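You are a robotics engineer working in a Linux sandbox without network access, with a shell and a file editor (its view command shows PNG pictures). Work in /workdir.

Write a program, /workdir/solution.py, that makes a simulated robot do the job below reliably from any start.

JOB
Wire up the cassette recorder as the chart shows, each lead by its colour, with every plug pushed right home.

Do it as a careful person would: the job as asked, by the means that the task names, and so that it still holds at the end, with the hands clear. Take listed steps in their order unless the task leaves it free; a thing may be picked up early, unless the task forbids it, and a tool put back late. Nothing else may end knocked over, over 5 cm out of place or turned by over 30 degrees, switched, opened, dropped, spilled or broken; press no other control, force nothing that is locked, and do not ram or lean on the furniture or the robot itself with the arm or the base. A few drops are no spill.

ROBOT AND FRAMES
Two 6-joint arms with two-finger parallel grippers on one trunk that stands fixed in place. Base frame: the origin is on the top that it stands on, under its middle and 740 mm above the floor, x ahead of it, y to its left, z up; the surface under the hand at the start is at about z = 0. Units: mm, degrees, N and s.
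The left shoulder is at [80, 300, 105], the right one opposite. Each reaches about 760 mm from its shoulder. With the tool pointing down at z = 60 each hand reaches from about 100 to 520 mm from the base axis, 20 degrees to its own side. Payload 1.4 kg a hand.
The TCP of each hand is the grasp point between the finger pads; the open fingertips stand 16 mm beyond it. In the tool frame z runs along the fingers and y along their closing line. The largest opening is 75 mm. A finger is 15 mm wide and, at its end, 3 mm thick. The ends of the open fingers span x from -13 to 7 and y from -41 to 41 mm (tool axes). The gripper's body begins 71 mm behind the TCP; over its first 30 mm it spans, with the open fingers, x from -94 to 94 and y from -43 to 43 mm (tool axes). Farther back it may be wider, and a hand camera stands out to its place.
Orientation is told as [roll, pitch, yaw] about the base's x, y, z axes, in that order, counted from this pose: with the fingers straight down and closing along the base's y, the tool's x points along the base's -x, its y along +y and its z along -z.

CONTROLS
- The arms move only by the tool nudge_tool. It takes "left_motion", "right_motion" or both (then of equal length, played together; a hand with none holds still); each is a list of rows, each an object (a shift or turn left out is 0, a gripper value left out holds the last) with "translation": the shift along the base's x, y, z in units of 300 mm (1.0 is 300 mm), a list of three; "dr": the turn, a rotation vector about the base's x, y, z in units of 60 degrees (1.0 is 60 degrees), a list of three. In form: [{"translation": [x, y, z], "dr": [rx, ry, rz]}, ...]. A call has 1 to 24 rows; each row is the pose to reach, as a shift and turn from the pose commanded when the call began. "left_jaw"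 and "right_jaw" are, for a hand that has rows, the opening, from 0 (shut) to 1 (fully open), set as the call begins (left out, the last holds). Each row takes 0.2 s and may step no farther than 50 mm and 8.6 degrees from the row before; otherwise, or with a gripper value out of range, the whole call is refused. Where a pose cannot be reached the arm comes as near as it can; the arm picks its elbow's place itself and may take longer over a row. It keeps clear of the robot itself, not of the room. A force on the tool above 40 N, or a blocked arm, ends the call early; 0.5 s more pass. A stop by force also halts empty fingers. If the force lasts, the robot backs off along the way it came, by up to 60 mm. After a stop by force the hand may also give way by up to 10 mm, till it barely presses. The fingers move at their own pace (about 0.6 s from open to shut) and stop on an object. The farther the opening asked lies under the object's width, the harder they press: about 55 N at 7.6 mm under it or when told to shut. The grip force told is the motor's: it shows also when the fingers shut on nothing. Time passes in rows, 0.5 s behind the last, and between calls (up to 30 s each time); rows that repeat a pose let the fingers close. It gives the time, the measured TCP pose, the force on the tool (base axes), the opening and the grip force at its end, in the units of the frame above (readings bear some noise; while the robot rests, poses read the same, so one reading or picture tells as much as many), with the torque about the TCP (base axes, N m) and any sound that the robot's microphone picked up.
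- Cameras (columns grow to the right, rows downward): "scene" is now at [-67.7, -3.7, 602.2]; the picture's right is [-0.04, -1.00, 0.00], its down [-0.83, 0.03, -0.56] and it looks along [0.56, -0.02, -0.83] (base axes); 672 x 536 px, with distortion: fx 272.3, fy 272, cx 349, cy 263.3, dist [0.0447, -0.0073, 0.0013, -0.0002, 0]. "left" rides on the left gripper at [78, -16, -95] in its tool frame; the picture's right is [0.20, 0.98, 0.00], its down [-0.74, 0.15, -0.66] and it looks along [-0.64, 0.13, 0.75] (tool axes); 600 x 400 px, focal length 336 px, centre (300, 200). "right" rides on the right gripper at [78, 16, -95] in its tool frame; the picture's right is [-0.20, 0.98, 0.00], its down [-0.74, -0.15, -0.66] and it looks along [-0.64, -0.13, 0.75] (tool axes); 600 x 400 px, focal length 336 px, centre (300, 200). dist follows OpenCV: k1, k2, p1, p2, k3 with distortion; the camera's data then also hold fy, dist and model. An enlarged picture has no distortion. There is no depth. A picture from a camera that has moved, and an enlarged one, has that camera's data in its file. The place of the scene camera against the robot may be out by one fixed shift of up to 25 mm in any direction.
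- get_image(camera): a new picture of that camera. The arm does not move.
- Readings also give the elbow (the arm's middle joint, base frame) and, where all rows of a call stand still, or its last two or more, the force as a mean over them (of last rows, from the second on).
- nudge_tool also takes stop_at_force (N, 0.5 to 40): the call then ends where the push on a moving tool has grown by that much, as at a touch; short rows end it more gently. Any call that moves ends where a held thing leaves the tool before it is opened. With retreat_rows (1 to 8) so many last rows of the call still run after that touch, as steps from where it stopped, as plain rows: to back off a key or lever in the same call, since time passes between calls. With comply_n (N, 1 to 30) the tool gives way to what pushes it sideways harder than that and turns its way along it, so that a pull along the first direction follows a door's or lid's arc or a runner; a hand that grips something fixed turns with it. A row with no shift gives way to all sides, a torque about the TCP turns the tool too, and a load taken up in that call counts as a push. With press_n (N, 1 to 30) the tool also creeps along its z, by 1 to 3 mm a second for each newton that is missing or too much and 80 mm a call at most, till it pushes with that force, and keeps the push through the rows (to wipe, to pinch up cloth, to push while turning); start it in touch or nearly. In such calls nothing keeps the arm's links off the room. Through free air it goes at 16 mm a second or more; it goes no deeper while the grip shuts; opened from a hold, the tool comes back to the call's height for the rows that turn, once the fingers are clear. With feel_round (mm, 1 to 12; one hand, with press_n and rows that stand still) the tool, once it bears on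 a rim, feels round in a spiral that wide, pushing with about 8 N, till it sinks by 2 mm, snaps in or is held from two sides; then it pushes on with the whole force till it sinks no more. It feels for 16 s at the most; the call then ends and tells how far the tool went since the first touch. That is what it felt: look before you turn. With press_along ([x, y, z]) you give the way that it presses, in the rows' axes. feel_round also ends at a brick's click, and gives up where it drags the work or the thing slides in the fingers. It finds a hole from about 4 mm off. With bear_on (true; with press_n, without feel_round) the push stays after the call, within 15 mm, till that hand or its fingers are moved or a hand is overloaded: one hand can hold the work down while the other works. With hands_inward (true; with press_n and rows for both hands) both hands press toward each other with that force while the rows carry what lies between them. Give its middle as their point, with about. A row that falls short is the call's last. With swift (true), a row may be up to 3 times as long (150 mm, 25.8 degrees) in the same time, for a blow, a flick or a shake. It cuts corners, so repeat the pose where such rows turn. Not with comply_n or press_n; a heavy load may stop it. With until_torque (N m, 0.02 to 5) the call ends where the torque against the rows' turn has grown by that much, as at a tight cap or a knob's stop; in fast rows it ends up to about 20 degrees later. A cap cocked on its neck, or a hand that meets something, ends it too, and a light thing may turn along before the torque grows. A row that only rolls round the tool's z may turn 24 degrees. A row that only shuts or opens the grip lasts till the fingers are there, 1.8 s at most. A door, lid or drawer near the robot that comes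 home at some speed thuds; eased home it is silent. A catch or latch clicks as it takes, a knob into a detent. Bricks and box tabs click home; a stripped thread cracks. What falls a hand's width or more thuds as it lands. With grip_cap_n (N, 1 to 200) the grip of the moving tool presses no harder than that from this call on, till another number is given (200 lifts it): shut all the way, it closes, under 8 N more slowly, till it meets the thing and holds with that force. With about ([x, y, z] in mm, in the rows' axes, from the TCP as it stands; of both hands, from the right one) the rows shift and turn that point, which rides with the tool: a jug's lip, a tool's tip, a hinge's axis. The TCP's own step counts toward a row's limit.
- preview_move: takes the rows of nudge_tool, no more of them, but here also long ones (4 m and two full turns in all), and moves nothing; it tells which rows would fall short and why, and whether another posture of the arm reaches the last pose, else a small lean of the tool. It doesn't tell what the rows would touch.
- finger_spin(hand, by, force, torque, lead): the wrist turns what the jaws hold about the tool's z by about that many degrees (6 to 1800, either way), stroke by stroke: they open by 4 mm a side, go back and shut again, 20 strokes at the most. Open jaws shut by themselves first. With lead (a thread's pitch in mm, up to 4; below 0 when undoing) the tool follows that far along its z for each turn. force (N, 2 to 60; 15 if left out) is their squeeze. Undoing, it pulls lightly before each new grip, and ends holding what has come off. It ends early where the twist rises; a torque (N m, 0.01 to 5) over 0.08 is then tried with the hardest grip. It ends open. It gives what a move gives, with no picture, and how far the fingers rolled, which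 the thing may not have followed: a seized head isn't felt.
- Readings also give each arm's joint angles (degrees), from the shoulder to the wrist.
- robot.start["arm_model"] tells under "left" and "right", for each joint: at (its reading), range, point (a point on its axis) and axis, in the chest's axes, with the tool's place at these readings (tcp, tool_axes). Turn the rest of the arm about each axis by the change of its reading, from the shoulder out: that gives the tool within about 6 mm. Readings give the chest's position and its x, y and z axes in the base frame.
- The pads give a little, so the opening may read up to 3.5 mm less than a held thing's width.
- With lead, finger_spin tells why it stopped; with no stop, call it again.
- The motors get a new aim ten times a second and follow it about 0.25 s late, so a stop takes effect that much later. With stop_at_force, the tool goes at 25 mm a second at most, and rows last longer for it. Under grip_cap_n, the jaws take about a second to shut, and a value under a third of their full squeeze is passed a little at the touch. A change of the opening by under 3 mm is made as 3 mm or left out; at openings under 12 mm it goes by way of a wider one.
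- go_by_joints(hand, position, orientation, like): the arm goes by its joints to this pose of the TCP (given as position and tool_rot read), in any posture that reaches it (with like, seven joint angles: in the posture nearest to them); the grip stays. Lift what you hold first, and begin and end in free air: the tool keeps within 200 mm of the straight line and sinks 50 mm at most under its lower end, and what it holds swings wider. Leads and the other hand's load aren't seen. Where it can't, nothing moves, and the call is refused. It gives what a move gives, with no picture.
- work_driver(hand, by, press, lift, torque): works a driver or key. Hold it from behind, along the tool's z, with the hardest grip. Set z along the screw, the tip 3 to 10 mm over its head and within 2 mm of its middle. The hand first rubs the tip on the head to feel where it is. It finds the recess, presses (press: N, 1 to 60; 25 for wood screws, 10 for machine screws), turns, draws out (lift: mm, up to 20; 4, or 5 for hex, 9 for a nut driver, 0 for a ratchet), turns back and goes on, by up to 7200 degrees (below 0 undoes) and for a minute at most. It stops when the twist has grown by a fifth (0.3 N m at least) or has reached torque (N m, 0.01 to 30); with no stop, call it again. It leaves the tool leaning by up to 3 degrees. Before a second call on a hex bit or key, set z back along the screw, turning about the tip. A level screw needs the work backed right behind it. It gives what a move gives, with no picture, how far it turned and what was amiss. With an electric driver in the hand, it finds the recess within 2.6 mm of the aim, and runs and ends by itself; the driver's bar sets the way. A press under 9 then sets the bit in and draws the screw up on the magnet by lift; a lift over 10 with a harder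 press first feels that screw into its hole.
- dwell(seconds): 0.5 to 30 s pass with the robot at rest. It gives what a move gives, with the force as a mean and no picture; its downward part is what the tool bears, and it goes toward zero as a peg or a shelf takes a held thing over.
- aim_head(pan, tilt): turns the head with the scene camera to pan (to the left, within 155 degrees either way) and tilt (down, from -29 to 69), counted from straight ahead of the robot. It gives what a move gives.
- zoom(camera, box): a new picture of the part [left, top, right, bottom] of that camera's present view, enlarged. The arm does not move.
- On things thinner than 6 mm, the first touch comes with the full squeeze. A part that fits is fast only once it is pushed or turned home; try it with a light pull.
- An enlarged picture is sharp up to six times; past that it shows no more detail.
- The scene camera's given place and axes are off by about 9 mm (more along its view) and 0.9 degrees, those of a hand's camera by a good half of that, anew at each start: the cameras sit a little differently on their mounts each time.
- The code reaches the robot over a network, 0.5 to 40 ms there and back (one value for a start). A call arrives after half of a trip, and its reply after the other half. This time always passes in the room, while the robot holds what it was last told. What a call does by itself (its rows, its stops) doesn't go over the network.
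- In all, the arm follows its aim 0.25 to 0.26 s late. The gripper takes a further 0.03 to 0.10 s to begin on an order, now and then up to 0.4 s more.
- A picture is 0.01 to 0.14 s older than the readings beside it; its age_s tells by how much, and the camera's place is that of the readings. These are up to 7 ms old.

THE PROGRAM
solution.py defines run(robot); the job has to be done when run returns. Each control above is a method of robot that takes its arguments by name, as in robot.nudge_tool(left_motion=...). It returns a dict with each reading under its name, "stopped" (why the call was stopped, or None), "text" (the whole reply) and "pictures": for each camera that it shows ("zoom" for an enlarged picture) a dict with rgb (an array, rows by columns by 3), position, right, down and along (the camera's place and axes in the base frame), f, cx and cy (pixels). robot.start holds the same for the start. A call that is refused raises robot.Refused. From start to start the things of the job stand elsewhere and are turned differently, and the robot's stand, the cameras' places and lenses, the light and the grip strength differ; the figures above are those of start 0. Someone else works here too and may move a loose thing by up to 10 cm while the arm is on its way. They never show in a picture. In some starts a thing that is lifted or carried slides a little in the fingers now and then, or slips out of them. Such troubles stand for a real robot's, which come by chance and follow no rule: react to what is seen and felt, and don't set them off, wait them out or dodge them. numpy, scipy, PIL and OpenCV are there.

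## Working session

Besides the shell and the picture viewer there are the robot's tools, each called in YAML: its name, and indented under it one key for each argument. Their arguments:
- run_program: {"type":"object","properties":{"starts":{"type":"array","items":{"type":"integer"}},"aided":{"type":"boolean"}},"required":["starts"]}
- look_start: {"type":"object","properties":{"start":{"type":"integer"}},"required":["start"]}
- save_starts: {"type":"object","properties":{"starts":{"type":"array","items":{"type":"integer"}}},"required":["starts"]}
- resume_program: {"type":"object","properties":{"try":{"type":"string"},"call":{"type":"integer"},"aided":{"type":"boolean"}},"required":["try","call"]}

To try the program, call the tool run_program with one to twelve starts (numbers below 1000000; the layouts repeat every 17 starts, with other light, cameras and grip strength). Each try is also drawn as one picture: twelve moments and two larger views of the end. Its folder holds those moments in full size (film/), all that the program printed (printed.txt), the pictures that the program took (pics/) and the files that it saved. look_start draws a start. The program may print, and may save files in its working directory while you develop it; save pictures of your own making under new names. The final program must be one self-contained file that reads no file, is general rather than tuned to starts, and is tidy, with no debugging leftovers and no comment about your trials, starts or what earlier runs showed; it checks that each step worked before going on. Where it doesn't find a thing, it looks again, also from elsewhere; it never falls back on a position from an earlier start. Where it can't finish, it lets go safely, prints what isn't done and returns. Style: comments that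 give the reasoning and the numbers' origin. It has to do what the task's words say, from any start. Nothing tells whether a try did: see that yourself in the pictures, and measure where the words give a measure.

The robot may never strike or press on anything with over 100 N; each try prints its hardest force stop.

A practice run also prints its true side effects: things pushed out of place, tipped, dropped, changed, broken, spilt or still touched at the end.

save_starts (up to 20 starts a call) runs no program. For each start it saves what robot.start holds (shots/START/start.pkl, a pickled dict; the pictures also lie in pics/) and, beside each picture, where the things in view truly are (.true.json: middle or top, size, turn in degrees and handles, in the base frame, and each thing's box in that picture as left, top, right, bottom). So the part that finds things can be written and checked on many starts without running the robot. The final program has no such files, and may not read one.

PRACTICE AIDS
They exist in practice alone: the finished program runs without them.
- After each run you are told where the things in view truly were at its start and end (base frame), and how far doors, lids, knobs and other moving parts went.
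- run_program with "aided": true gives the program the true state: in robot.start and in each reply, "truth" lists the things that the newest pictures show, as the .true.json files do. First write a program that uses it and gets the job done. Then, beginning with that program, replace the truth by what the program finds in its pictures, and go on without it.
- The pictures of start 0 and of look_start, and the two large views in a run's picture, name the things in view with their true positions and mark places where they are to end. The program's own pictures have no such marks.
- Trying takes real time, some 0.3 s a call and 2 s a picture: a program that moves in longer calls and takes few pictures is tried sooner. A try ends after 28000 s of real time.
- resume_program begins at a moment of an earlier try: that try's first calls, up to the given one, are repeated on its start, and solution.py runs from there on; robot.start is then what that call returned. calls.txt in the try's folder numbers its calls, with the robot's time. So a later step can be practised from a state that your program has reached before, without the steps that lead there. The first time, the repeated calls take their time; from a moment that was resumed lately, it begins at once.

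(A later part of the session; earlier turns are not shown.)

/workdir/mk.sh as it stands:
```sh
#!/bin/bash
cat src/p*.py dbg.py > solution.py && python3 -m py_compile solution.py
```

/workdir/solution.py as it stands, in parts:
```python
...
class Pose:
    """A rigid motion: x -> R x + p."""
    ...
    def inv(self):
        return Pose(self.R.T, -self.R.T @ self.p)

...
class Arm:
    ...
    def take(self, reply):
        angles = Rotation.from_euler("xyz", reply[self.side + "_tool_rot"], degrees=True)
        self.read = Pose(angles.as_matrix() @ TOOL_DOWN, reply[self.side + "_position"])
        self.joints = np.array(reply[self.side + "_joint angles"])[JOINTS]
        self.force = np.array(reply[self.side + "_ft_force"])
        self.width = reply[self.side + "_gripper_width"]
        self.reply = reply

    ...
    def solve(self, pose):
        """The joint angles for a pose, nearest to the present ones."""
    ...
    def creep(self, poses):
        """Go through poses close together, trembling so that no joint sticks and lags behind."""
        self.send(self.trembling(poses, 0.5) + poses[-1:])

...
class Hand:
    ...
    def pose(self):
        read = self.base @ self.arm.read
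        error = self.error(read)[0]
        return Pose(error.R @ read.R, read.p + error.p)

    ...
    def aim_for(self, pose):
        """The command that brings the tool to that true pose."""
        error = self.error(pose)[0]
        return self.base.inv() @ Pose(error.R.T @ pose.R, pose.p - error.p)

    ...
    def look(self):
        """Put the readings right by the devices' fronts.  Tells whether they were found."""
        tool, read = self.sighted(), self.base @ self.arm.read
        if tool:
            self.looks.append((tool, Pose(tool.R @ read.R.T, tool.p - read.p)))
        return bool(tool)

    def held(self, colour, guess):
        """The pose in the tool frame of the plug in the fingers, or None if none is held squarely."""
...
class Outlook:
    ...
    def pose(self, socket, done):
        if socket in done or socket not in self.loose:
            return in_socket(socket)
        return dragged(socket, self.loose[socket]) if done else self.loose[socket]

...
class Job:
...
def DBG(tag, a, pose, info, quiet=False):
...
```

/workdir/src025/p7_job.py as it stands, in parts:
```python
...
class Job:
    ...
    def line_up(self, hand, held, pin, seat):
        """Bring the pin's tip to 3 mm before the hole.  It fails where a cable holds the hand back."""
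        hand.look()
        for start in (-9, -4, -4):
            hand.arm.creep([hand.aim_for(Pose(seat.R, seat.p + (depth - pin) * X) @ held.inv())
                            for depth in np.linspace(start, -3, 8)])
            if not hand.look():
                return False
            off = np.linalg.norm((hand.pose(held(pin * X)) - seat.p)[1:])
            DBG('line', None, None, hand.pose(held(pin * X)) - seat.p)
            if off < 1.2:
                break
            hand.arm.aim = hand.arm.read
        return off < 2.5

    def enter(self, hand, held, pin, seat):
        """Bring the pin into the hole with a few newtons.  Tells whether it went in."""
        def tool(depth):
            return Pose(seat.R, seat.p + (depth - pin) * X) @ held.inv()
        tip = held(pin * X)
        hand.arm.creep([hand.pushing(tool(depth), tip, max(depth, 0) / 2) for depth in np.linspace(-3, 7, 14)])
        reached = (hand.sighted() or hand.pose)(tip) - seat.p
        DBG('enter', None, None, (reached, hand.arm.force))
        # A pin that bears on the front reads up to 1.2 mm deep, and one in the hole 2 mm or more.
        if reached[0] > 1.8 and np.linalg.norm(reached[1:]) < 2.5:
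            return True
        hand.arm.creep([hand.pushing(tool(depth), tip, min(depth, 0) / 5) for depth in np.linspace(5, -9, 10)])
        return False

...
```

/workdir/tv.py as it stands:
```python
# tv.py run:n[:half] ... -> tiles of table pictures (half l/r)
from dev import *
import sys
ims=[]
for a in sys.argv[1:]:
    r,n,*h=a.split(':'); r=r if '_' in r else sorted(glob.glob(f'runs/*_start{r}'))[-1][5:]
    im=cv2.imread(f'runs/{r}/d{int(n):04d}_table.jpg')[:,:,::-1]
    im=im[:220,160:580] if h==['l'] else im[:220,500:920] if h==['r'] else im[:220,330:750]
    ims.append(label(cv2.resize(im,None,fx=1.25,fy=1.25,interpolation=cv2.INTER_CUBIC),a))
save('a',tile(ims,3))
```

View /workdir/runs/025_start60/film.png

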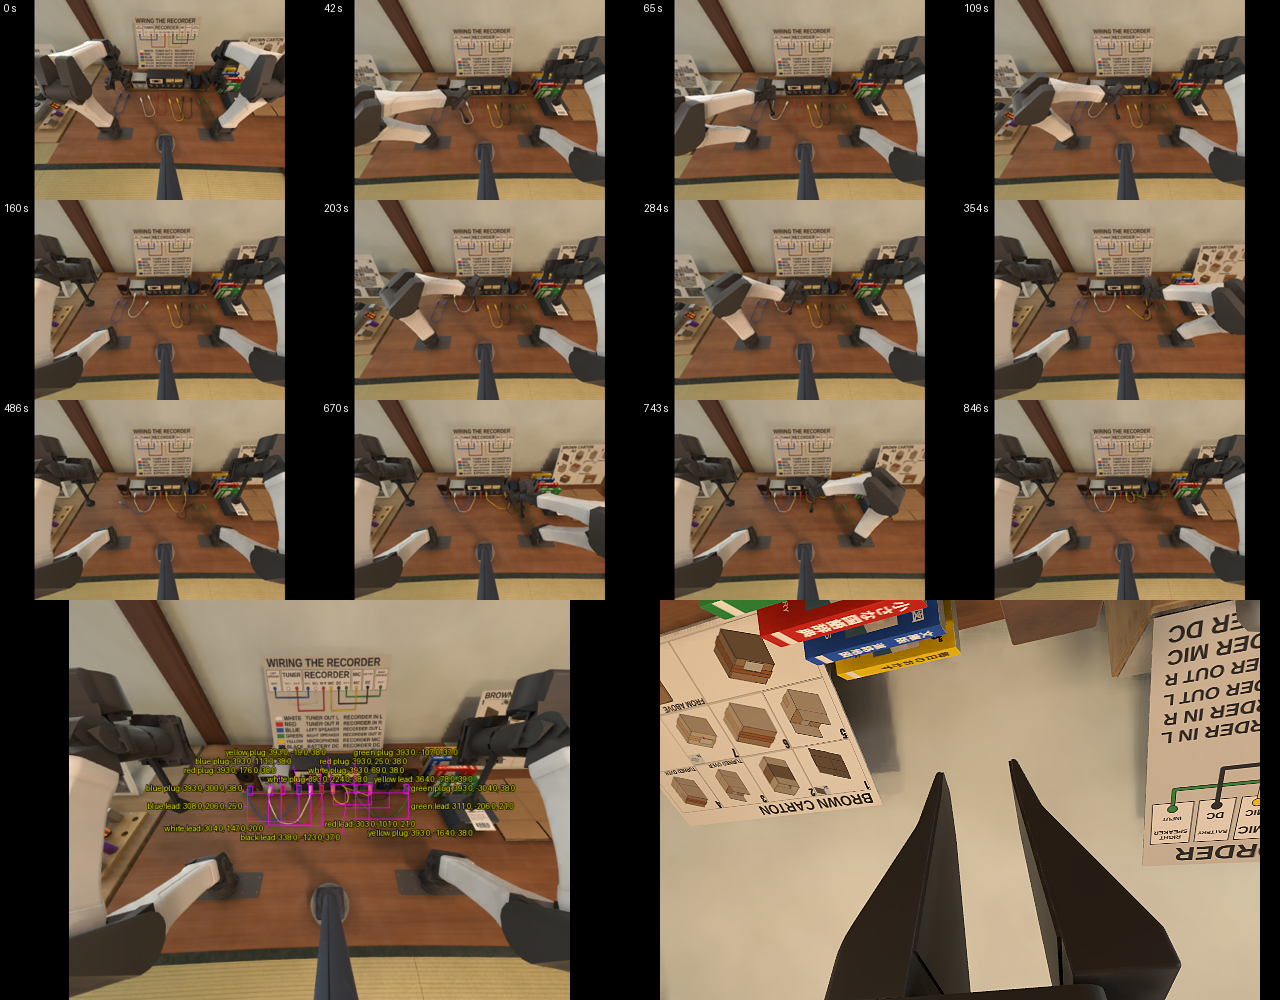

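```bash
cd /workdir && sed -n '/^273 /,/^290 /p;/^358 /,/^372 /p;/^582 /,/^590 /p' runs/025_start36/log.txt | grep -v " seat \| lying \| table " | cut -c1-300; python3 - <<'E'
import glob,re
for run in sorted(glob.glob('runs/025_*')):
    seq=[]
    for l in open(run+'/log.txt'):
        n,tag,rest=l.rstrip().split(' ',2)
        if tag=='plan': plan=re.sub(r'[()\[\],]','',rest).split()
        if tag=='line': seq.append(re.sub(r' +',' ',rest))
        elif seq:
            if len(seq)==3: print(run[9:],n,plan[5],plan[6],*seq,tag,re.sub(r' +',' ',rest)[:24])
            seq=[]
E
grep " table " runs/025_start48/log.txt | tail -4 | cut -c1-200
```

```text
274 plan (green, ([ -51.9, -238.6,    6. ]), 14, 8, right, 0.0, 0, (8, 10, 7, 6, 3), 1.95)
277 down (([1.6, 0.3, 0.5]), ([-2.3, -1.8,  3.1]), True)
278 stop (right, stopped in row 1 (right hand): the force on the tool passed its limit at 40 N (the readings are from after the stop); the commanded pose is now the measured one, [], ([ 1.3,  0.1, -0.3]))
359 plan (black, ([-141.3, -114.8,    6. ]), 17, 10, right, 0.28, 0, (10, 7, 6), 1.87)
362 down (([1. , 1.3, 1.4]), ([-2.9, -1.8,  3.9]), True)
363 width 11.2
364 slide [10  0  0]
365 stop (right, stopped in row 3 (right hand): the force on the tool passed its limit at 40 N (the readings are from after the stop); the commanded pose is now the measured one, [], ([-0.3,  0.1, -0.6]))
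366 aside (10, ([ -50. , -197.5]), 31)
583 plan (black, ([ -93.6, -130.5,    6. ]), -36, 10, right, 0.51, 0, (10,), 0.52)
584 stop (right, None, [right hand out of reach, approached as far as the arm can: row 8 (row 8: joint 4 at its end (1 is at the shoulder); short by 7.0 mm and 1.0 degrees)], ([ 0.3, -2.3, -0.9]))
start18 111 5 left [-3.1 2.2 2.1] [-2.6 -1.8 0.6] [-2. -1.2 -0.6] enter (([ 4.3, -0.1, 0.1]), ([
start18 217 3 left [-3.8 1.4 1.7] [-2.3 -2.3 0.1] [-2.3 0.4 -1.4] enter (([ 6.2, -0.2, 0.7]), ([
start18 309 11 right [-4.5 -0. -2.9] [-2.1 1.3 0.8] [-1.8 -0.3 0.6] enter (([ 5.1, -0.4, -1. ]), (
start18 402 7 right [-5.9 -1.4 -1.5] [-2.6 2.2 0.9] [-2.4 -0. -0.2] enter (([ 2.4, -0.4, -0.2]), (
start22 38 11 right [-4.1 0.5 -1.6] [-1.1 -0.5 1.2] [-4.3 0.1 -0.1] enter (([7. , 0.1, 0.2]), ([-3
start22 77 10 right [-4.4 -0.1 -2. ] [-1. -1.9 1.7] [-3.5 0.8 -0.1] enter (([3.9, 0. , 0.1]), ([-4
start22 224 0 left [-5.1 -0. -1.3] [-2.6 -0.8 -1.6] [-1.4 0.6 2.8] aside (0, ([-50. , 335.6]), -5
start22 258 6 right [-5.7 -0.8 -1.5] [-3.1 1. -0.8] [-1.4 -1.5 -0. ] enter (([ 4.6, 0.1, -0. ]), ([
start22 361 1 LEFT [-4.4 0.4 -2.3] [-2.6 -0.7 1.5] [-3. 0. 0.1] enter (([7.4, 0.4, 0.1]), ([-4
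start22 418 2 left [-4.5 1.2 -0.8] [-0.1 -2.6 1. ] [-3.3 1.1 -0.4] enter (([ 6.3, -0. , 0.3]), ([
start36 112 5 left [-5.3 1.7 -1.6] [-0.8 -2.1 2.3] [-3.4 0.8 -1.3] enter (([ 4.7, 0.1, -0.1]), ([
start36 150 1 left [-4.8 -0.4 -1.3] [-1.4 -0.4 1.4] [-2.3 -0.3 1.2] enter (([ 4.8, 0.2, -0.1]), ([
start36 450 7 left [-4.2 2. 0.5] [-1.6 -3.1 0.5] [-2.5 1.2 -2.9] aside (7, ([-80. , 7.1]), 17)
start36 481 7 left [-3.9 2.1 1. ] [-1.9 -1.4 0.3] [-2.5 -1.6 -2.1] aside (7, ([-110. , 7.7]), 32)
start36 512 7 left [-5.4 1.5 0.5] [-2.3 -1.9 0. ] [-3.4 0.8 -2.5] aside (7, ([-110. , -31.7]), 2
start36 544 7 left [-4. 1.7 1.3] [-2.7 -0.8 0.9] [-1.3 -1. 0.3] enter (([ 3.9, -0. , 0.1]), ([
start36 615 10 right [-4.5 0.3 -1.7] [-2. 0.8 1.2] [-1.6 -0.2 1.2] enter (([ 5.2, -0.2, 0.1]), ([
start48 38 0 left [-5.4 0.4 -1.6] [-0.6 -0.5 1.6] [-1.3 -0.3 2. ] enter (([5.7, 0. , 0.2]), ([-2
start48 114 1 left [-6.2 -0.2 -2.3] [-0.8 -0.8 1.8] [-2.7 -0.1 0.6] enter (([5.6, 0.1, 0.3]), ([-4
start48 213 4 left [-3.4 0.6 3.1] [-3.2 -0.3 -1.7] [-3.2 -0.3 -1.6] enter (([4.9, 0.1, 0.5]), ([-2
start48 249 5 left [-3.9 1.5 1.8] [-2.4 -2.1 0.2] [-4.8 1.2 -3.2] aside (5, ([-50., -17.]), -50)
start48 282 5 left [-2.3 2.4 2.1] [-1.7 -1.8 0. ] [-3.5 2.6 -2.8] aside (5, ([-80., 3.]), -52)
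start48 414 10 right [-5.8 0.3 -2.2] [0.3 0.2 2.1] [-2.6 0.4 1.2] enter (([ 2.1, -0.5, -0.9]), (
start60 39 1 left [-4.3 -1. -0.7] [-2.5 1.9 0.1] [-3.2 -1.2 -0.6] enter (([ 3.3, -0.4, 0. ]), ([
start60 78 2 left [-5. 0.9 -2.1] [-0.8 -1. 1.7] [-1.8 -0.6 1. ] enter (([ 4.6, -0.4, 0.2]), ([
start60 150 5 left [-4.2 2.8 0.2] [-1.5 -3. 1.5] [-4.1 1.4 -2.2] aside (5, ([-50., -17.]), -50)
start60 460 7 right [-5.3 -0.6 -3.3] [-1.9 1.2 1.4] [-2.6 1.8 -0.1] enter (([ 3.7, -0.4, 0.3]), ([
start61 73 7 right [-6.9 -0.9 -1.1] [-0.1 1.9 1. ] [-3.6 -0.7 -2. ] enter (([ 3.7, -0. , 0.2]), ([
start61 419 2 left [-4.8 1.6 -1.1] [-2.4 -1.4 0.5] [-2. -0.6 -0.5] enter (([6.6, 0.2, 0.3]), ([-3
start61 452 3 left [-3.4 1.6 1.1] [-1.4 -1.7 0.6] [-4.1 1.7 -2.8] aside (3, ([-65., 237.]), -19)
start62 38 5 right [-4.9 -2.1 -0.6] [-1.2 2.1 1.8] [-2.4 1. 0.9] enter (([5.6, 0.5, 0. ]), ([-3
start62 340 10 right [-5.2 0.3 -1.5] [-1.9 -1.1 1.6] [-1.9 0.1 0.7] enter (([ 4.2, 0.4, -0.1]), ([
start62 375 3 left [-4.8 0.9 -1.3] [-2. -0.5 3. ] [-2.6 -0.9 0.9] enter (([ 7.1, 0.2, -0. ]), ([
start66 110 4 left [-4.9 2. -0.5] [-1.5 -2.2 1.1] [-3.8 0.6 -1.9] enter (([5.3, 0.3, 0.7]), ([-3
start66 262 11 right [-4.7 -0.9 -1.1] [-1.1 0.4 1.4] [-2.6 -0.7 0.9] enter (([ 7.2, -0. , 0.1]), ([
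start67 193 7 right [-4.2 1.3 0.8] [-2.5 -1.1 -0.7] [-2.6 0.2 0.2] enter (([ 3.8, -0.2, 0.1]), ([
start67 231 5 left [-4.3 0.1 1.8] [-3. 1. -0.9] [-2. -0. -1.3] enter (([4.6, 0.3, 0.3]), ([-2
start67 301 11 right [-5.2 1.2 -0.8] [-0.7 -0.5 2.2] [-3. -0.4 -0.8] enter (([ 5.3, -0.4, -0.2]), (
start67 338 8 right [-6.2 -1.8 -1.9] [-1.3 1.4 1.1] [-1.8 -0.2 0.5] enter (([4.5, 0.1, 0.1]), ([-4
start67 375 10 right [-5.6 -1.1 -1.9] [-1.5 0.9 1.4] [-1.9 -1.1 1.3] enter (([ 1.6, 0.3, -1.1]), ([
start67 385 10 right [-5.3 -0.4 -1.6] [-0.6 0.6 1.6] [-2.7 -0.4 0.4] enter (([ 2. , -0.3, -0.7]), (
start67 420 6 right [-3.9 -1.8 1.2] [-3.1 1.2 -0.8] [-2.1 0.4 -0.8] enter (([ 5. , -0.5, -0. ]), (
start67 487 0 left [-5.6 -0. -2.5] [-1.2 -0.1 2.1] [-1.5 0.1 1.4] enter (([ 4.2, -0.4, -0.1]), (
start68 38 9 right [-4.8 0.6 -1.1] [-1.3 0.7 2.3] [-2.1 0.7 1.2] enter (([ 1.4, -0.6, -1.2]), (
start68 155 10 right [-5.6 -0.5 -1.2] [-0.9 0.7 2.6] [-3.5 -0.8 -1.6] enter (([ 2.5, 0.2, -0.4]), ([
start71 110 7 right [-5.2 -0.4 1.2] [-2.2 -0.7 -1.1] [-3.1 0.7 -0.9] enter (([ 5.8, -0.5, -0. ]), (
start71 348 3 left [-5.1 0. -1.9] [-1.8 -1. 0.9] [-3.6 1.1 -0.8] enter (([5.9, 0.4, 0.3]), ([-2
start71 382 11 right [-5.1 0.6 -2.5] [-1.5 -0. 2. ] [-3.1 0.3 -0.4] enter (([6.2, 0. , 0.2]), ([-2
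start71 415 8 right [-5.1 -0.5 -2.3] [-3.5 0.4 -1.3] [-0.8 2. 1.6] aside (8, ([ -50., -257.]), 7)
start72 38 10 right [-4.4 1.3 -3.7] [-2.3 -0.5 1.8] [-1.3 0.5 1.1] enter (([ 2.5, -0.7, -1. ]), (
start72 356 0 left [-6.1 2.1 -3.8] [-0.5 -1.5 3. ] [-2.4 -0.5 2.1] enter (([ 5.4, 0.3, -0.2]), ([
start72 390 8 right [-5.3 -2.4 -3.3] [-1.2 2.6 1.6] [-1.8 -0.2 1.8] enter (([ 6. , -0.1, 0.2]), ([
start72 424 11 right [-5.2 -0.6 -2.7] [-1.6 1.1 1.7] [-2.5 -0.6 1.2] enter (([ 4.5, 0. , -0.4]), ([
558 table (gaps, 0:-0.7 1:-0.1 2:0.1 3:-0.7 4:-0.1 5:-0.3 6:-0.0 7:0.2 8:0.5 10:-0.1, poses, 9@-49/-192/-43/0 11@-128/-286/-82/0, loose, 2)
588 table (gaps, 0:-0.7 1:-0.1 2:0.2 3:-0.6 4:-0.1 5:-0.4 6:0.0 7:0.2 8:0.4 9:-0.2 10:-0.2, poses, 11@-128/-286/-82/0, loose, 1)
622 table (gaps, 0:-0.7 1:-0.1 2:0.1 3:-0.6 4:-0.0 5:-0.4 6:0.0 7:0.2 8:0.5 9:-0.2 10:-0.1 11:3.9, poses, , loose, 0)
644 table (gaps, 0:-0.7 1:-0.1 2:0.2 3:-0.6 4:-0.1 5:-0.4 6:0.0 7:0.3 8:0.4 9:-0.2 10:-0.1 11:0.5, poses, , loose, 0)
```

```bash
cd /workdir && ./mk.sh && cat >> solution.py <<'E'

STEPS = 5
_k=[0]
def line_up(self, hand, held, pin, seat):
    hand.look()
    tip = held(pin * X); _k[0]+=1
    for n, start in enumerate((-9, -4, -4, -4)):
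        hand.arm.creep([hand.aim_for(Pose(seat.R, seat.p + (depth - pin) * X) @ held.inv())
                        for depth in np.linspace(start, -3, 8)])
        before = hand.pose(tip) - seat.p + 3 * X
        j = hand.arm.joints - hand.arm.solve(hand.arm.aim) - (hand.arm.joints - hand.arm.solve(hand.arm.read))
        r = self.robot.get_image(camera=hand.side)
        old = hand.arm.read(tip)
        later = (hand.arm.take(r) or hand.arm.read(tip) - old) if hand.side + '_position' in r else None
        if not hand.look():
            return False
        after = hand.pose(tip) - seat.p + 3 * X
        DBG('xline', None, None, (_k[0] % 2, hand.side, 'lag', before, j, 'later', later, 'err', after - before, 'sum', after))
        if _k[0] % 2: hand.arm.aim = hand.arm.read
    return True
Job.line_up = line_up
E
```

```text
(no output)
```

run_program:
  starts: [48,72]

```text
start 48: the program ran to its end; ended at 315 s after 260 calls; force stops 0; side effects: none; picture: runs/026_start48/film.png
truly, at the start (base frame, mm): white lead middle [212.0, 130.0, 5.0]; white plug middle [314.0, 137.0, 6.0], turned -104.0 degrees; white plug middle [299.0, 79.0, 6.0], turned -105.0 degrees; red lead middle [241.0, -4.0, 3.0]; red plug middle [339.0, 26.0, 6.0], turned -90.0 degrees; red plug middle [339.0, -34.0, 6.0], turned -90.0 degrees; blue lead middle [188.0, 191.0, 4.0]; blue plug middle [265.0, 262.0, 6.0], turned -63.0 degrees; blue plug middle [286.0, 206.0, 7.0], turned -63.0 degrees; green lead middle [170.0, -305.0, 3.0]; green plug middle [264.0, -267.0, 6.0], turned -85.0 degrees; green plug middle [269.0, -327.0, 6.0], turned -85.0 degrees; yellow lead middle [186.0, -110.0, 3.0]; yellow plug middle [270.0, -51.0, 6.0], turned -73.0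 degrees; yellow plug middle [288.0, -109.0, 6.0], turned -73.0 degrees; black lead middle [234.0, -143.0, 4.0]
truly, at the end (base frame, mm): white lead middle [271.0, 165.0, 14.0]; white plug middle [393.0, 174.0, 38.0], turned -90.0 degrees; white plug middle [302.0, 61.0, 6.0], turned -138.0 degrees; red lead middle [283.0, 79.0, 13.0]; red plug middle [393.0, 126.0, 38.0], turned -91.0 degrees; red plug middle [341.0, -31.0, 7.0], turned -131.0 degrees; blue lead middle [310.0, 157.0, 21.0]; blue plug middle [393.0, 250.0, 38.0], turned -90.0 degrees; blue plug middle [393.0, 63.0, 38.0], turned -90.0 degrees; green lead middle [170.0, -305.0, 3.0]; green plug middle [264.0, -267.0, 6.0], turned -85.0 degrees; green plug middle [269.0, -327.0, 6.0], turned -85.0 degrees; yellow lead middle [186.0, -110.0, 3.0]; yellow plug middle [270.0, -51.0, 6.0], turned -73.0 degrees; yellow plug middle [288.0, -109.0, 6.0], turned -73.0 degrees; black lead middle [234.0, -143.0, 4.0]
Not finished: the white plug is not home in recorder IN L; the red plug is not home in recorder IN R; the yellow plug is not home in recorder MIC; the black plug is not home in recorder DC; the green plug is not home in recorder OUT R; the yellow plug is not home in microphone; the black plug is not home in battery DC; the green plug is not home in right speaker.

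start 72: the program ran to its end; ended at 334 s after 278 calls; force stops 0; side effects: none; picture: runs/026_start72/film.png
truly, at the start (base frame, mm): white lead middle [169.0, 125.0, 3.0]; white plug middle [270.0, 140.0, 6.0], turned -99.0 degrees; white plug middle [261.0, 81.0, 6.0], turned -99.0 degrees; red lead middle [159.0, 29.0, 3.0]; red plug middle [261.0, 40.0, 6.0], turned -101.0 degrees; red plug middle [249.0, -19.0, 6.0], turned -101.0 degrees; blue lead middle [183.0, 243.0, 3.0]; blue plug middle [285.0, 243.0, 6.0], turned -108.0 degrees; blue plug middle [267.0, 185.0, 6.0], turned -108.0 degrees; green lead middle [206.0, -335.0, 3.0]; green plug middle [303.0, -305.0, 6.0], turned -90.0 degrees; green plug middle [303.0, -365.0, 6.0], turned -90.0 degrees; yellow lead middle [151.0, -121.0, 3.0]; yellow plug middle [239.0, -69.0, 6.0], turned -77.0 degrees; yellow plug middle [253.0, -127.0, 6.0], turned -77.0 degrees; black lead middle [208.0, -194.0, 3.0]
truly, at the end (base frame, mm): white lead middle [223.0, 168.0, 13.0]; white plug middle [343.0, 174.0, 38.0], turned -90.0 degrees; white plug middle [266.0, 77.0, 7.0], turned -125.0 degrees; red lead middle [222.0, 97.0, 13.0]; red plug middle [343.0, 126.0, 38.0], turned -90.0 degrees; red plug middle [253.0, -19.0, 7.0], turned -141.0 degrees; blue lead middle [183.0, 243.0, 3.0]; blue plug middle [285.0, 243.0, 6.0], turned -108.0 degrees; blue plug middle [267.0, 185.0, 7.0], turned -108.0 degrees; green lead middle [206.0, -335.0, 3.0]; green plug middle [303.0, -305.0, 6.0], turned -90.0 degrees; green plug middle [303.0, -365.0, 6.0], turned -90.0 degrees; yellow lead middle [253.0, -142.0, 20.0]; yellow plug middle [343.0, -69.0, 38.0], turned -90.0 degrees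; yellow plug middle [343.0, -215.0, 38.0], turned -90.0 degrees; black lead middle [234.0, -249.0, 13.0]
Not finished: the blue plug is not home in left speaker; the blue plug is not home in recorder OUT L; the white plug is not home in recorder IN L; the red plug is not home in recorder IN R; the black plug is not home in recorder DC; the green plug is not home in recorder OUT R; the green plug is not home in right speaker.
```

```bash
cd /workdir && grep -h "xline\|enter" runs/026_*/log.txt | sed 's/[(),]//g; s/  */ /g' | cut -c1-170
```

```text
32 xline 1 left lag [-1.6 -0.9 -1.7] [-0.1 -0.2 0.4 -0.2 -0.5 -0. ] later None err [0.3 0.8 0.1] sum [-1.3 -0.1 -1.5]
34 xline 1 left lag [0.9 0.7 0.9] [ 0. 0. -0.1 -0. 0.3 -0.1] later None err [-0.1 -0.3 0.1] sum [0.8 0.4 1. ]
36 xline 1 left lag [ 2.7 -0.6 0.8] [-0.1 0.5 -0.4 -0.3 -0.2 0.1] later None err [-0.2 -0.3 -0. ] sum [ 2.4 -0.9 0.7]
38 xline 1 left lag [-1.6 0.4 0.6] [-0. -0.5 0.2 0.4 0. 0. ] later None err [ 0.2 0.4 -0.2] sum [-1.4 0.9 0.4]
40 enter [7.3 0.2 0.2] [-2.9 1.4 -0.8]
74 xline 0 left lag [-1.3 0.8 -0.2] [ 0. -0.3 0.3 0. -0. 0.3] later None err [-0.3 0.3 0.5] sum [-1.7 1. 0.3]
76 xline 0 left lag [-1.7 1.5 -1.3] [-0.1 -0.3 0.5 0. -0.3 0. ] later None err [ 0.2 0.2 -0.2] sum [-1.5 1.6 -1.5]
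78 xline 0 left lag [-0.7 0.2 -0.6] [-0. -0.2 0.3 -0.2 -0.2 0.1] later None err [0.3 0.6 0.2] sum [-0.3 0.7 -0.4]
80 xline 0 left lag [ 0.2 -0. 0.3] [-0.2 -0.1 0.1 -0.1 -0.4 -0. ] later None err [-1. -1.4 0. ] sum [-0.8 -1.4 0.3]
82 enter [ 5.8 0.2 -0.2] [-3.1 0.2 -1.2]
114 xline 1 left lag [-3.6 -0.3 -2.7] [ 0.3 -0.2 0.4 0.3 -0. 0.6] later None err [0.3 0.9 0.2] sum [-3.3 0.6 -2.5]
116 xline 1 left lag [0.8 0. 0.4] [-0.1 0.1 -0.1 -0.1 0. -0.1] later None err [-0. 0.3 -0.1] sum [0.8 0.3 0.3]
118 xline 1 left lag [1.2 0.5 0.9] [-0.3 -0.1 -0. -0.2 -0.3 -0.3] later None err [-0.2 -1. 0.1] sum [ 1. -0.5 1. ]
120 xline 1 left lag [ 0.3 -1.2 0.4] [ 0.2 0.1 -0.1 -0.1 0.1 -0.1] later None err [ 0.2 0.6 -0.1] sum [ 0.5 -0.6 0.3]
122 enter [4.1 0.1 0.1] [-5. 0.7 0.4]
179 xline 0 left lag [-0.4 0.7 1.6] [-0.1 -0.6 0.4 -0.3 -0.1 -0.1] later None err [-0.6 -0.8 0.4] sum [-1. -0.1 2. ]
181 xline 0 left lag [-0.6 1. 0.5] [-0.2 -0.3 0.1 0.2 -0.2 -0.3] later None err [-0.2 0.1 -0.1] sum [-0.7 1.1 0.4]
183 xline 0 left lag [-0. 0.2 0.4] [-0.1 -0.2 0.1 -0.1 -0.1 -0.2] later None err [-0.1 -0.4 -0.1] sum [-0.1 -0.2 0.3]
185 xline 0 left lag [0.3 0.4 0.7] [-0. -0.2 0.1 -0.2 0. -0.5] later None err [0.7 1.5 0. ] sum [0.9 1.9 0.7]
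187 enter [4.3 0.2 0.2] [-3.2 0.6 -0.5]
32 xline 1 right lag [-1.3 -0. -2.2] [-0.1 0. 0.3 -0.1 -0.2 0.1] later None err [0.1 0.1 0.3] sum [-1.3 0.1 -1.9]
34 xline 1 right lag [1.4 0.7 1.4] [ 0.2 0.1 -0.2 -0.2 0.2 0.4] later None err [ 0. -1.1 -0.1] sum [ 1.4 -0.5 1.4]
36 xline 1 right lag [0.4 0.1 0.5] [-0.1 0.1 -0.2 0.2 -0.3 -0.3] later None err [ 0. 1. -0.2] sum [0.4 1.1 0.3]
38 xline 1 right lag [ 0.6 -1.2 0.4] [-0.2 -0.1 0.2 -0.3 0.1 -0.1] later None err [ 0. -0.2 0.3] sum [ 0.6 -1.4 0.7]
40 enter [ 2.6 0.6 -0.6] [-8. 0. 1.8]
73 xline 0 right lag [-0.7 1.1 0.5] [ 0.1 -0.1 -0. 0. -0.2 0.1] later None err [ 0.1 0.5 -0.1] sum [-0.6 1.5 0.4]
75 xline 0 right lag [ 0.5 0.5 -0.4] [-0.1 0.1 -0. -0.2 -0.2 -0.1] later None err [-0.1 -0.3 0.2] sum [ 0.4 0.1 -0.3]
77 xline 0 right lag [0.2 0.6 0.1] [ 0. 0. -0. -0.1 -0. 0.2] later None err [ 0.2 -0.2 -0.1] sum [0.4 0.4 0. ]
79 xline 0 right lag [ 0.8 0.9 -0.4] [-0.2 0.1 -0. -0.3 -0.3 0.1] later None err [-0.6 0.8 -0. ] sum [ 0.2 1.7 -0.4]
81 enter [ 6.8 -0.2 0.1] [-3.4 -1.8 -0.6]
114 xline 1 right lag [ 0.8 -0.2 -0.5] [ 0.1 0. 0.4 -0.8 0.3 0. ] later None err [-0.4 0.7 0.1] sum [ 0.4 0.5 -0.4]
116 xline 1 right lag [-0.5 -0.5 0.6] [-0.3 -0.1 -0.3 0.6 -0.4 -0.1] later None err [-0. 0.1 -0.1] sum [-0.5 -0.4 0.5]
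118 xline 1 right lag [0.2 0.6 0.9] [-0. -0.2 0. -0. -0.2 0. ] later None err [0.2 0. 0.1] sum [0.3 0.6 1. ]
120 xline 1 right lag [ 0.1 -0.6 -0.2] [ 0. 0.1 0. -0. 0.2 -0.3] later None err [-0.1 0. -0.1] sum [-0. -0.6 -0.3]
122 enter [ 6.2 -0.1 0.2] [-2.7 -0.2 -0.2]
154 xline 0 left lag [-1.2 0.6 -1.5] [0.2 0. 0.2 0. 0.2 0.2] later None err [-0.1 -0.3 -0.1] sum [-1.2 0.3 -1.5]
156 xline 0 left lag [ 0.8 -0.7 0.6] [ 0.1 -0. 0.1 -0.5 0.1 0.1] later None err [-0.2 0.3 0.1] sum [ 0.6 -0.4 0.7]
158 xline 0 left lag [ 0.1 0. -0.4] [ 0.1 0. 0.2 -0.3 0.2 0.1] later None err [ 0.3 -0.1 0.1] sum [ 0.4 -0. -0.3]
160 xline 0 left lag [-0.2 -1.2 0.2] [ 0.3 0.1 0. -0.1 0.3 0.4] later None err [-0.1 0.6 -0.3] sum [-0.2 -0.6 -0.2]
162 enter [6.6 0.1 0.1] [-2.1 0.7 -2.3]
194 xline 1 left lag [-1.2 1.2 -0.1] [ 0.1 -0.2 0.1 0.4 0.2 0.4] later None err [-1. -1.4 -0.1] sum [-2.2 -0.2 -0.2]
196 xline 1 left lag [ 0.6 -0.2 0.3] [-0.2 0. -0.1 -0.1 -0.2 -0.1] later None err [0.6 1.1 0.1] sum [1.2 0.9 0.4]
198 xline 1 left lag [ 1.3 -0.5 -0.3] [-0.1 0.2 0. -0.5 -0. 0.1] later None err [-0.6 -1.1 0.1] sum [ 0.8 -1.6 -0.2]
200 xline 1 left lag [-0.2 0.2 0.5] [ 0. -0.2 0.1 -0. 0. -0.2] later None err [0.1 0.3 0.1] sum [-0. 0.5 0.6]
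202 enter [ 4.2 0.3 -0. ] [-4.3 1.6 0.3]
```

```bash
cd /workdir && python3 - <<'E'
P7='src/p7_job.py'
s=open(P7).read()
a=s.index("        for start in (-9, -4, -4):"); b=s.index("    def enter(self")
s=s[:a]+'''        for n, start in enumerate((-9, -4, -4, -4, -4)):
            hand.arm.creep([hand.aim_for(Pose(seat.R, seat.p + (depth - pin) * X) @ held.inv())
                            for depth in np.linspace(start, -3, 8)])
            if not hand.look():
                return False
            DBG('line', None, None, hand.pose(held(pin * X)) - seat.p)
            # The hole's chamfer mostly still guides a pin that is 2.5 mm out.
            if np.linalg.norm((hand.pose(held(pin * X)) - seat.p)[1:]) < 1.2 + 0.3 * n:
                return True
            if n % 2:  # friction's lag fades in a second pass; what lasts is a cable's pull
                hand.arm.aim = hand.arm.read
        return False

'''+s[b:]
open(P7,'w').write(s)
E
./mk.sh; head -5 runs/025_start36/calls.txt | cut -c1-200; grep -n -i -B4 -A1 "stop" runs/025_start36/calls.txt | cut -c1-170; cat rs.py; python3 tv.py 025_start36:273:r 025_start36:358:r 025_start36:412:r 025_start60:307:r 025_start60:420:r 025_start60:442:r 025_start60:512:r 025_start60:541:r 025_start48:434:r
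```

```text
1 0.1 s zoom
2 2.0 s nudge_tool
3 2.1 s preview_move
4 4.0 s nudge_tool
5 4.0 s zoom
# rs.py run n -> prepares a resume at the survey logged as n
from dev import *
import sys,pickle
g=source(); run=runname(sys.argv[1]); cam,views,base=rebuild(g,run)
pickle.dump((cam.pose.R,cam.pose.p),open('v/pose.pkl','wb'))
first=int(os.path.basename(step_pics(run,int(sys.argv[2]))[0]).split('_')[0])
calls=[l.split() for l in open(f'runs/{run}/calls.txt')]
print(run,max(int(c[0]) for c in calls if int(c[0])<first and c[3]=='zoom'))
```

View /workdir/v/a.png

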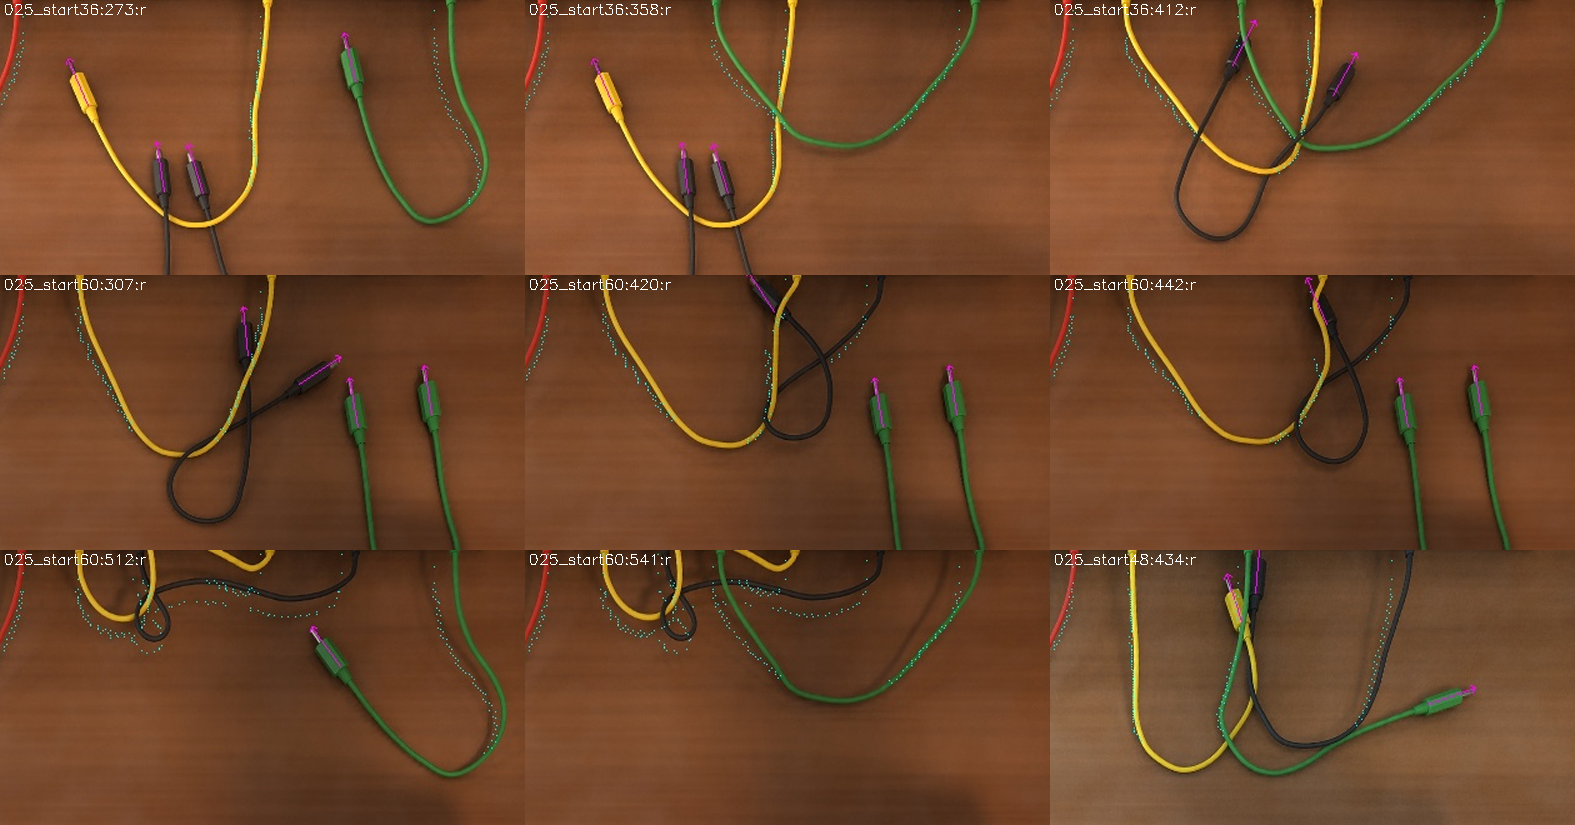

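```bash
cd /workdir && for r in 60 48 36; do python3 sm.py 025_start$r | awk '{printf "%s:%s ",$1,$3}'; echo; done
```

```text
==: 21:1(-91,188,23)l 61:2(-57,69,4)l 100:4(-58,121,-24)l 134:5(-54,4,-46)l 168:5(-48,-18,-50)l 203:9(-93,-86,11)r 238:6(-101,-25,46)r 273:3(-53,289,-3)l 307:7(-51,-156,5)r 329:!9:0.9 354:0(-65,328,59)l 387:10(-87,-220,-66)R 420:7(-19,-146,32)N 442:7(-28,-171,24)r 480:11(-98,-302,10)R 512:8(-85,-217,36)r 541: 
==: 21:0(-129,315,27)l 60:3(-56,232,-5)l 97:1(-65,162,-43)l 135:2(-54,73,0)l 160:2(-54,73,0)l 196:4(-94,101,-48)l 233:5(-55,8,-45)l 266:5(-49,-18,-49)l 299:5(-79,4,-52)l 331:6(-123,-0,18)r 363:8(-128,-219,5)R 397:10(-92,-178,-31)r 434:9(-45,-105,18)r 457:7(-25,-92,24)N 480:7(-29,-124,19)r 503:7(-82,-168,32)r 536:9(-39,-158,-30)r 558:9(-49,-192,-43)r 588:11(-128,-286,-82)R 622:!11:3.9 644: 
==: 21:2(-83,80,14)l 58:4(-76,149,13)l 94:5(-40,-4,-41)l 133:1(-83,217,47)l 170:0(-101,328,20)l 205:9(-72,-90,4)r 238:11(-39,-300,15)r 273:8(-52,-239,14)r 295:3(-46,245,-5)l 327:8(-48,-236,17)r 358:10(-141,-115,17)r 381:6(-103,-56,64)r 412:7(-41,-118,-27)r 433:7(-96,-10,19)l 464:7(-79,8,21)l 495:7(-106,6,30)l 526:7(-104,-30,17)l 561:10(-65,-192,-32)r 582:10(-94,-130,-36)r 598:10(-94,-130,-35)r 631: 
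```

```bash
cd /workdir && sed -i 's/im\[:220,/im[:290,/g; s/fx=1.25,fy=1.25/fx=1.15,fy=1.15/' tv.py && python3 tv.py 025_start60:203:r 025_start60:238:r 025_start60:273:r 025_start48:331:r 025_start48:363:r 025_start48:397:r 025_start36:205:r 025_start36:238:r 025_start36:381:r
```

```text
(no output)
```

View /workdir/v/a.png

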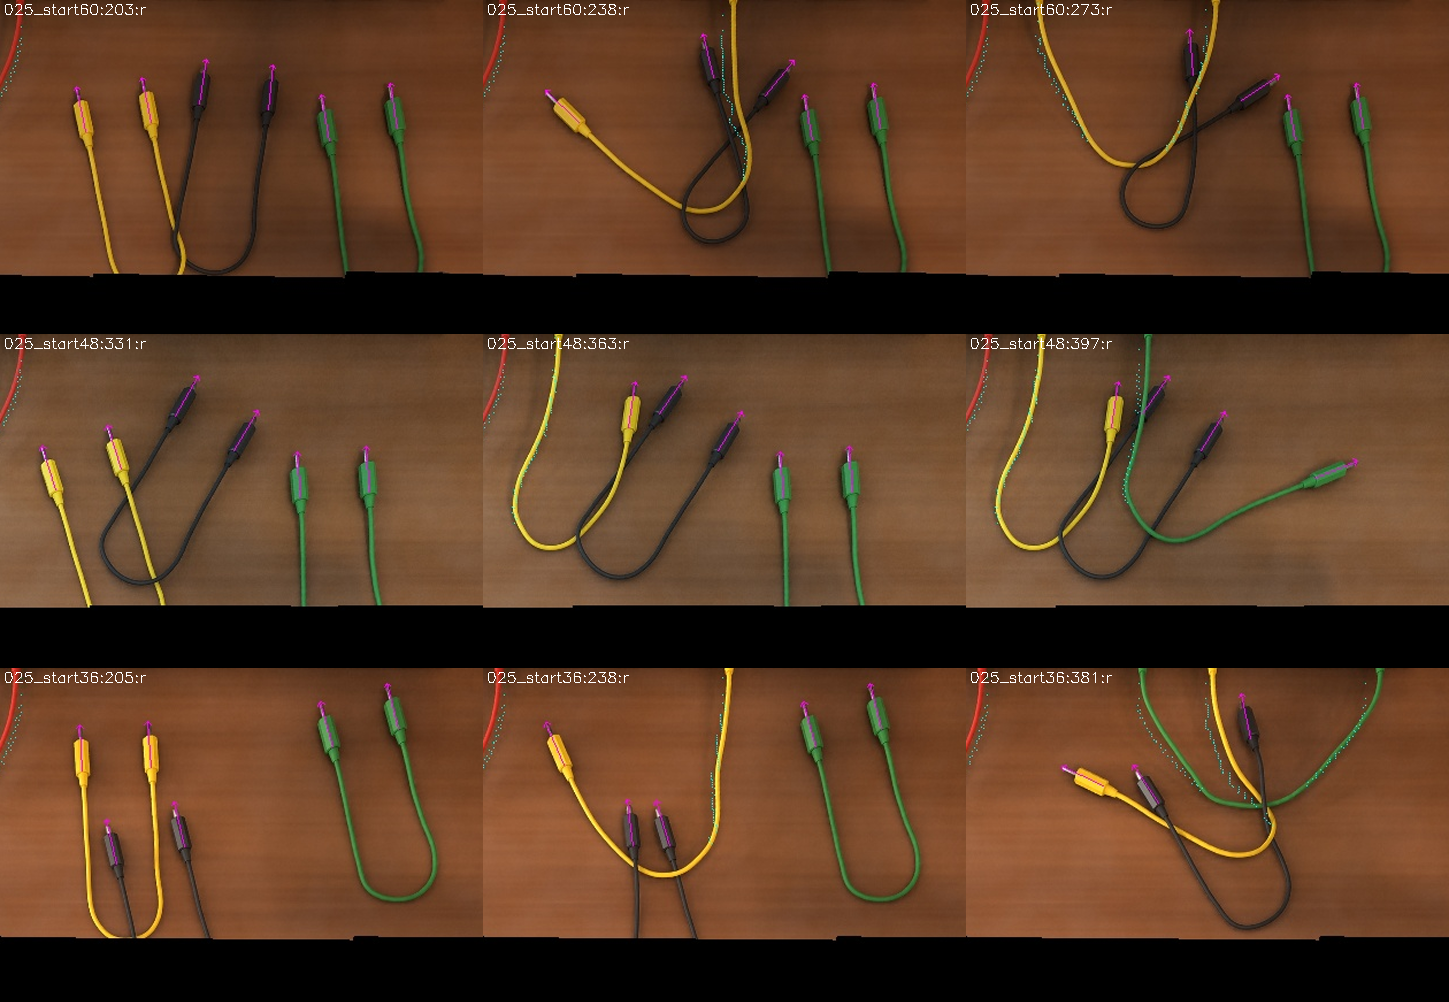

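```bash
cd /workdir && cat t2.py; sed -n 40,90p dev.py
```

```text
# offline rehearsal of the planner on real surveys
from dev import *
import time,sys
g=source()
def dbg(tag,a,b,info,**k):
    if tag in('plan','shift','draw'): print('   ',tag,str(info).replace('array','').replace('np.float64',''))
g['DBG']=dbg
class Arm: 
    def reaches(s,poses): return all(p.p[0]>-150 for p in poses if p.p[2]<100)
class H:
    side='left'; arm=Arm(); base=g['Pose'](np.eye(3),np.zeros(3)); pose=g['Pose'](np.eye(3),[0,0,0])
    def aim_for(s,p): return p
    def go(s,p,step): s.last=getattr(s,'last',[])+[p.p]
for a in sys.argv[1:]:
    r,n=a.split(':'); r=runname(r); t0=time.time()
    J=g['Job'].__new__(g['Job']); J.hands=[H(),H()]; J.misses=[];J.drawn=[];J.spots=[];J.presses=[0]*12; J.moves=[0]*12
    J.table=T=g['Table'](survey_at(g,r,int(n))); J.outlook=g['Outlook'](T.loose,T.leads); t1=time.time()
    print(a,{k:round(float(J.outlook.covered(k)),2) for k in T.loose},'riders',{k:T.riders(k) for k in T.loose if T.riders(k)},'pitch',{k:v for k,v in T.pitches.items() if v})
    def attempt(action,hand,socket,plug,*d):
        if action.__name__!='connect': return
        J.lift(hand,socket,plug,g['GRIP'],30); print('    slide',plug.inv()(hand.last[0])[:2].round()-g['GRIP'].p[:2].round(),'aside',[(p.p[:2].round(),round(g['yaw_of'](p))) for p in list(J.free_spots(socket,plug,[socket]))[:2]])
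    J.attempt=attempt; J.next_plug(); print('    times',round(t1-t0,1),round(time.time()-t1,1))
    pts,_,kind=g['plug_edges'](colour,pose.inv()(view.pose.p),1.5)
    for p in (v.project(pose(pts))+.5)*k: cv2.circle(im,tuple(int(x) for x in p),1,(255,0,255),-1)
    return im
def label(im,t):
    cv2.putText(im,t,(3,14),0,.5,(255,255,255),1); return im
def logof(run,tag):
    return [(int(l.split()[0]),l.split(' ',2)[2].strip()) for l in open(f'runs/{run}/log.txt') if l.split()[1]==tag]
def surveys(g,run):
    """Lists of the four survey views of each step, and the log number of each."""
    cam,_,base=rebuild(g,run); View=g['View']
    fs=pics(run,'zoom'); S=[]
    for f in fs:
        d=json.load(open(f[:-4]+'.json'))
        if d['position'][2]>500: S.append(f)
    S=S[6:]
    ns=[n for n,t in logof(run,'table')]
    return cam,[(n,S[4*i:4*i+4]) for i,n in enumerate(ns)]
def sviews(g,cam,fs): return [g['View'].of(load(f)).at(cam.pose) for f in fs]
def survey_at(g,run,n,_c={}):
    """The views of the survey logged as n."""
    if run not in _c:
        cam=rebuild(g,run)[0]
        S=[f for f in pics(run,'zoom') if json.load(open(f[:-4]+'.json'))['position'][2]>500][6:]
        ns=[]; k=0
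        for l in open(f'runs/{run}/log.txt'):
            w=l.split()
            if w[1]=='seat' or w[1]=='lying': pass
            if w[1]=='table': ns.append(int(w[0]))
        # a second look doubles the log numbers between tables
        groups=[S[i:i+4] for i in range(0,len(S),4)]
        _c[run]=(cam,ns,groups)
    cam,ns,groups=_c[run]
    assert len(groups)==len(ns),(len(groups),len(ns))
    return sviews(g,cam,groups[ns.index(n)])
def step_pics(run,n):
    """The hand pictures taken after the survey logged as n."""
    ns=[k for k,t in logof(run,'table')]
    groups=[];cur=None;cnt=0
    fs=pics(run); scene=[json.load(open(f[:-4]+'.json'))['position'][2]>500 for f in fs]
    i=0;G=[]
    while i<len(fs):
        j=i
        while j<len(fs) and scene[j]==scene[i]: j+=1
        G.append((scene[i],fs[i:j])); i=j
    sv=[k for k,(s,f) in enumerate(G) if s and k>2 and len(f)%4==0 and not any(x.endswith('_scene.png') for x in f)]
    out=[]
    for k in sv:
        for _ in range(len(G[k][1])//4): out.append(G[k+1][1] if k+1<len(G) else [])
    if len(out)!=len(ns): print('mismatch',len(out),len(ns))
    return out[ns.index(n)]
def runname(r): return r if '_' in r else sorted(glob.glob(f'runs/*_start{r}'))[-1][5:]
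```

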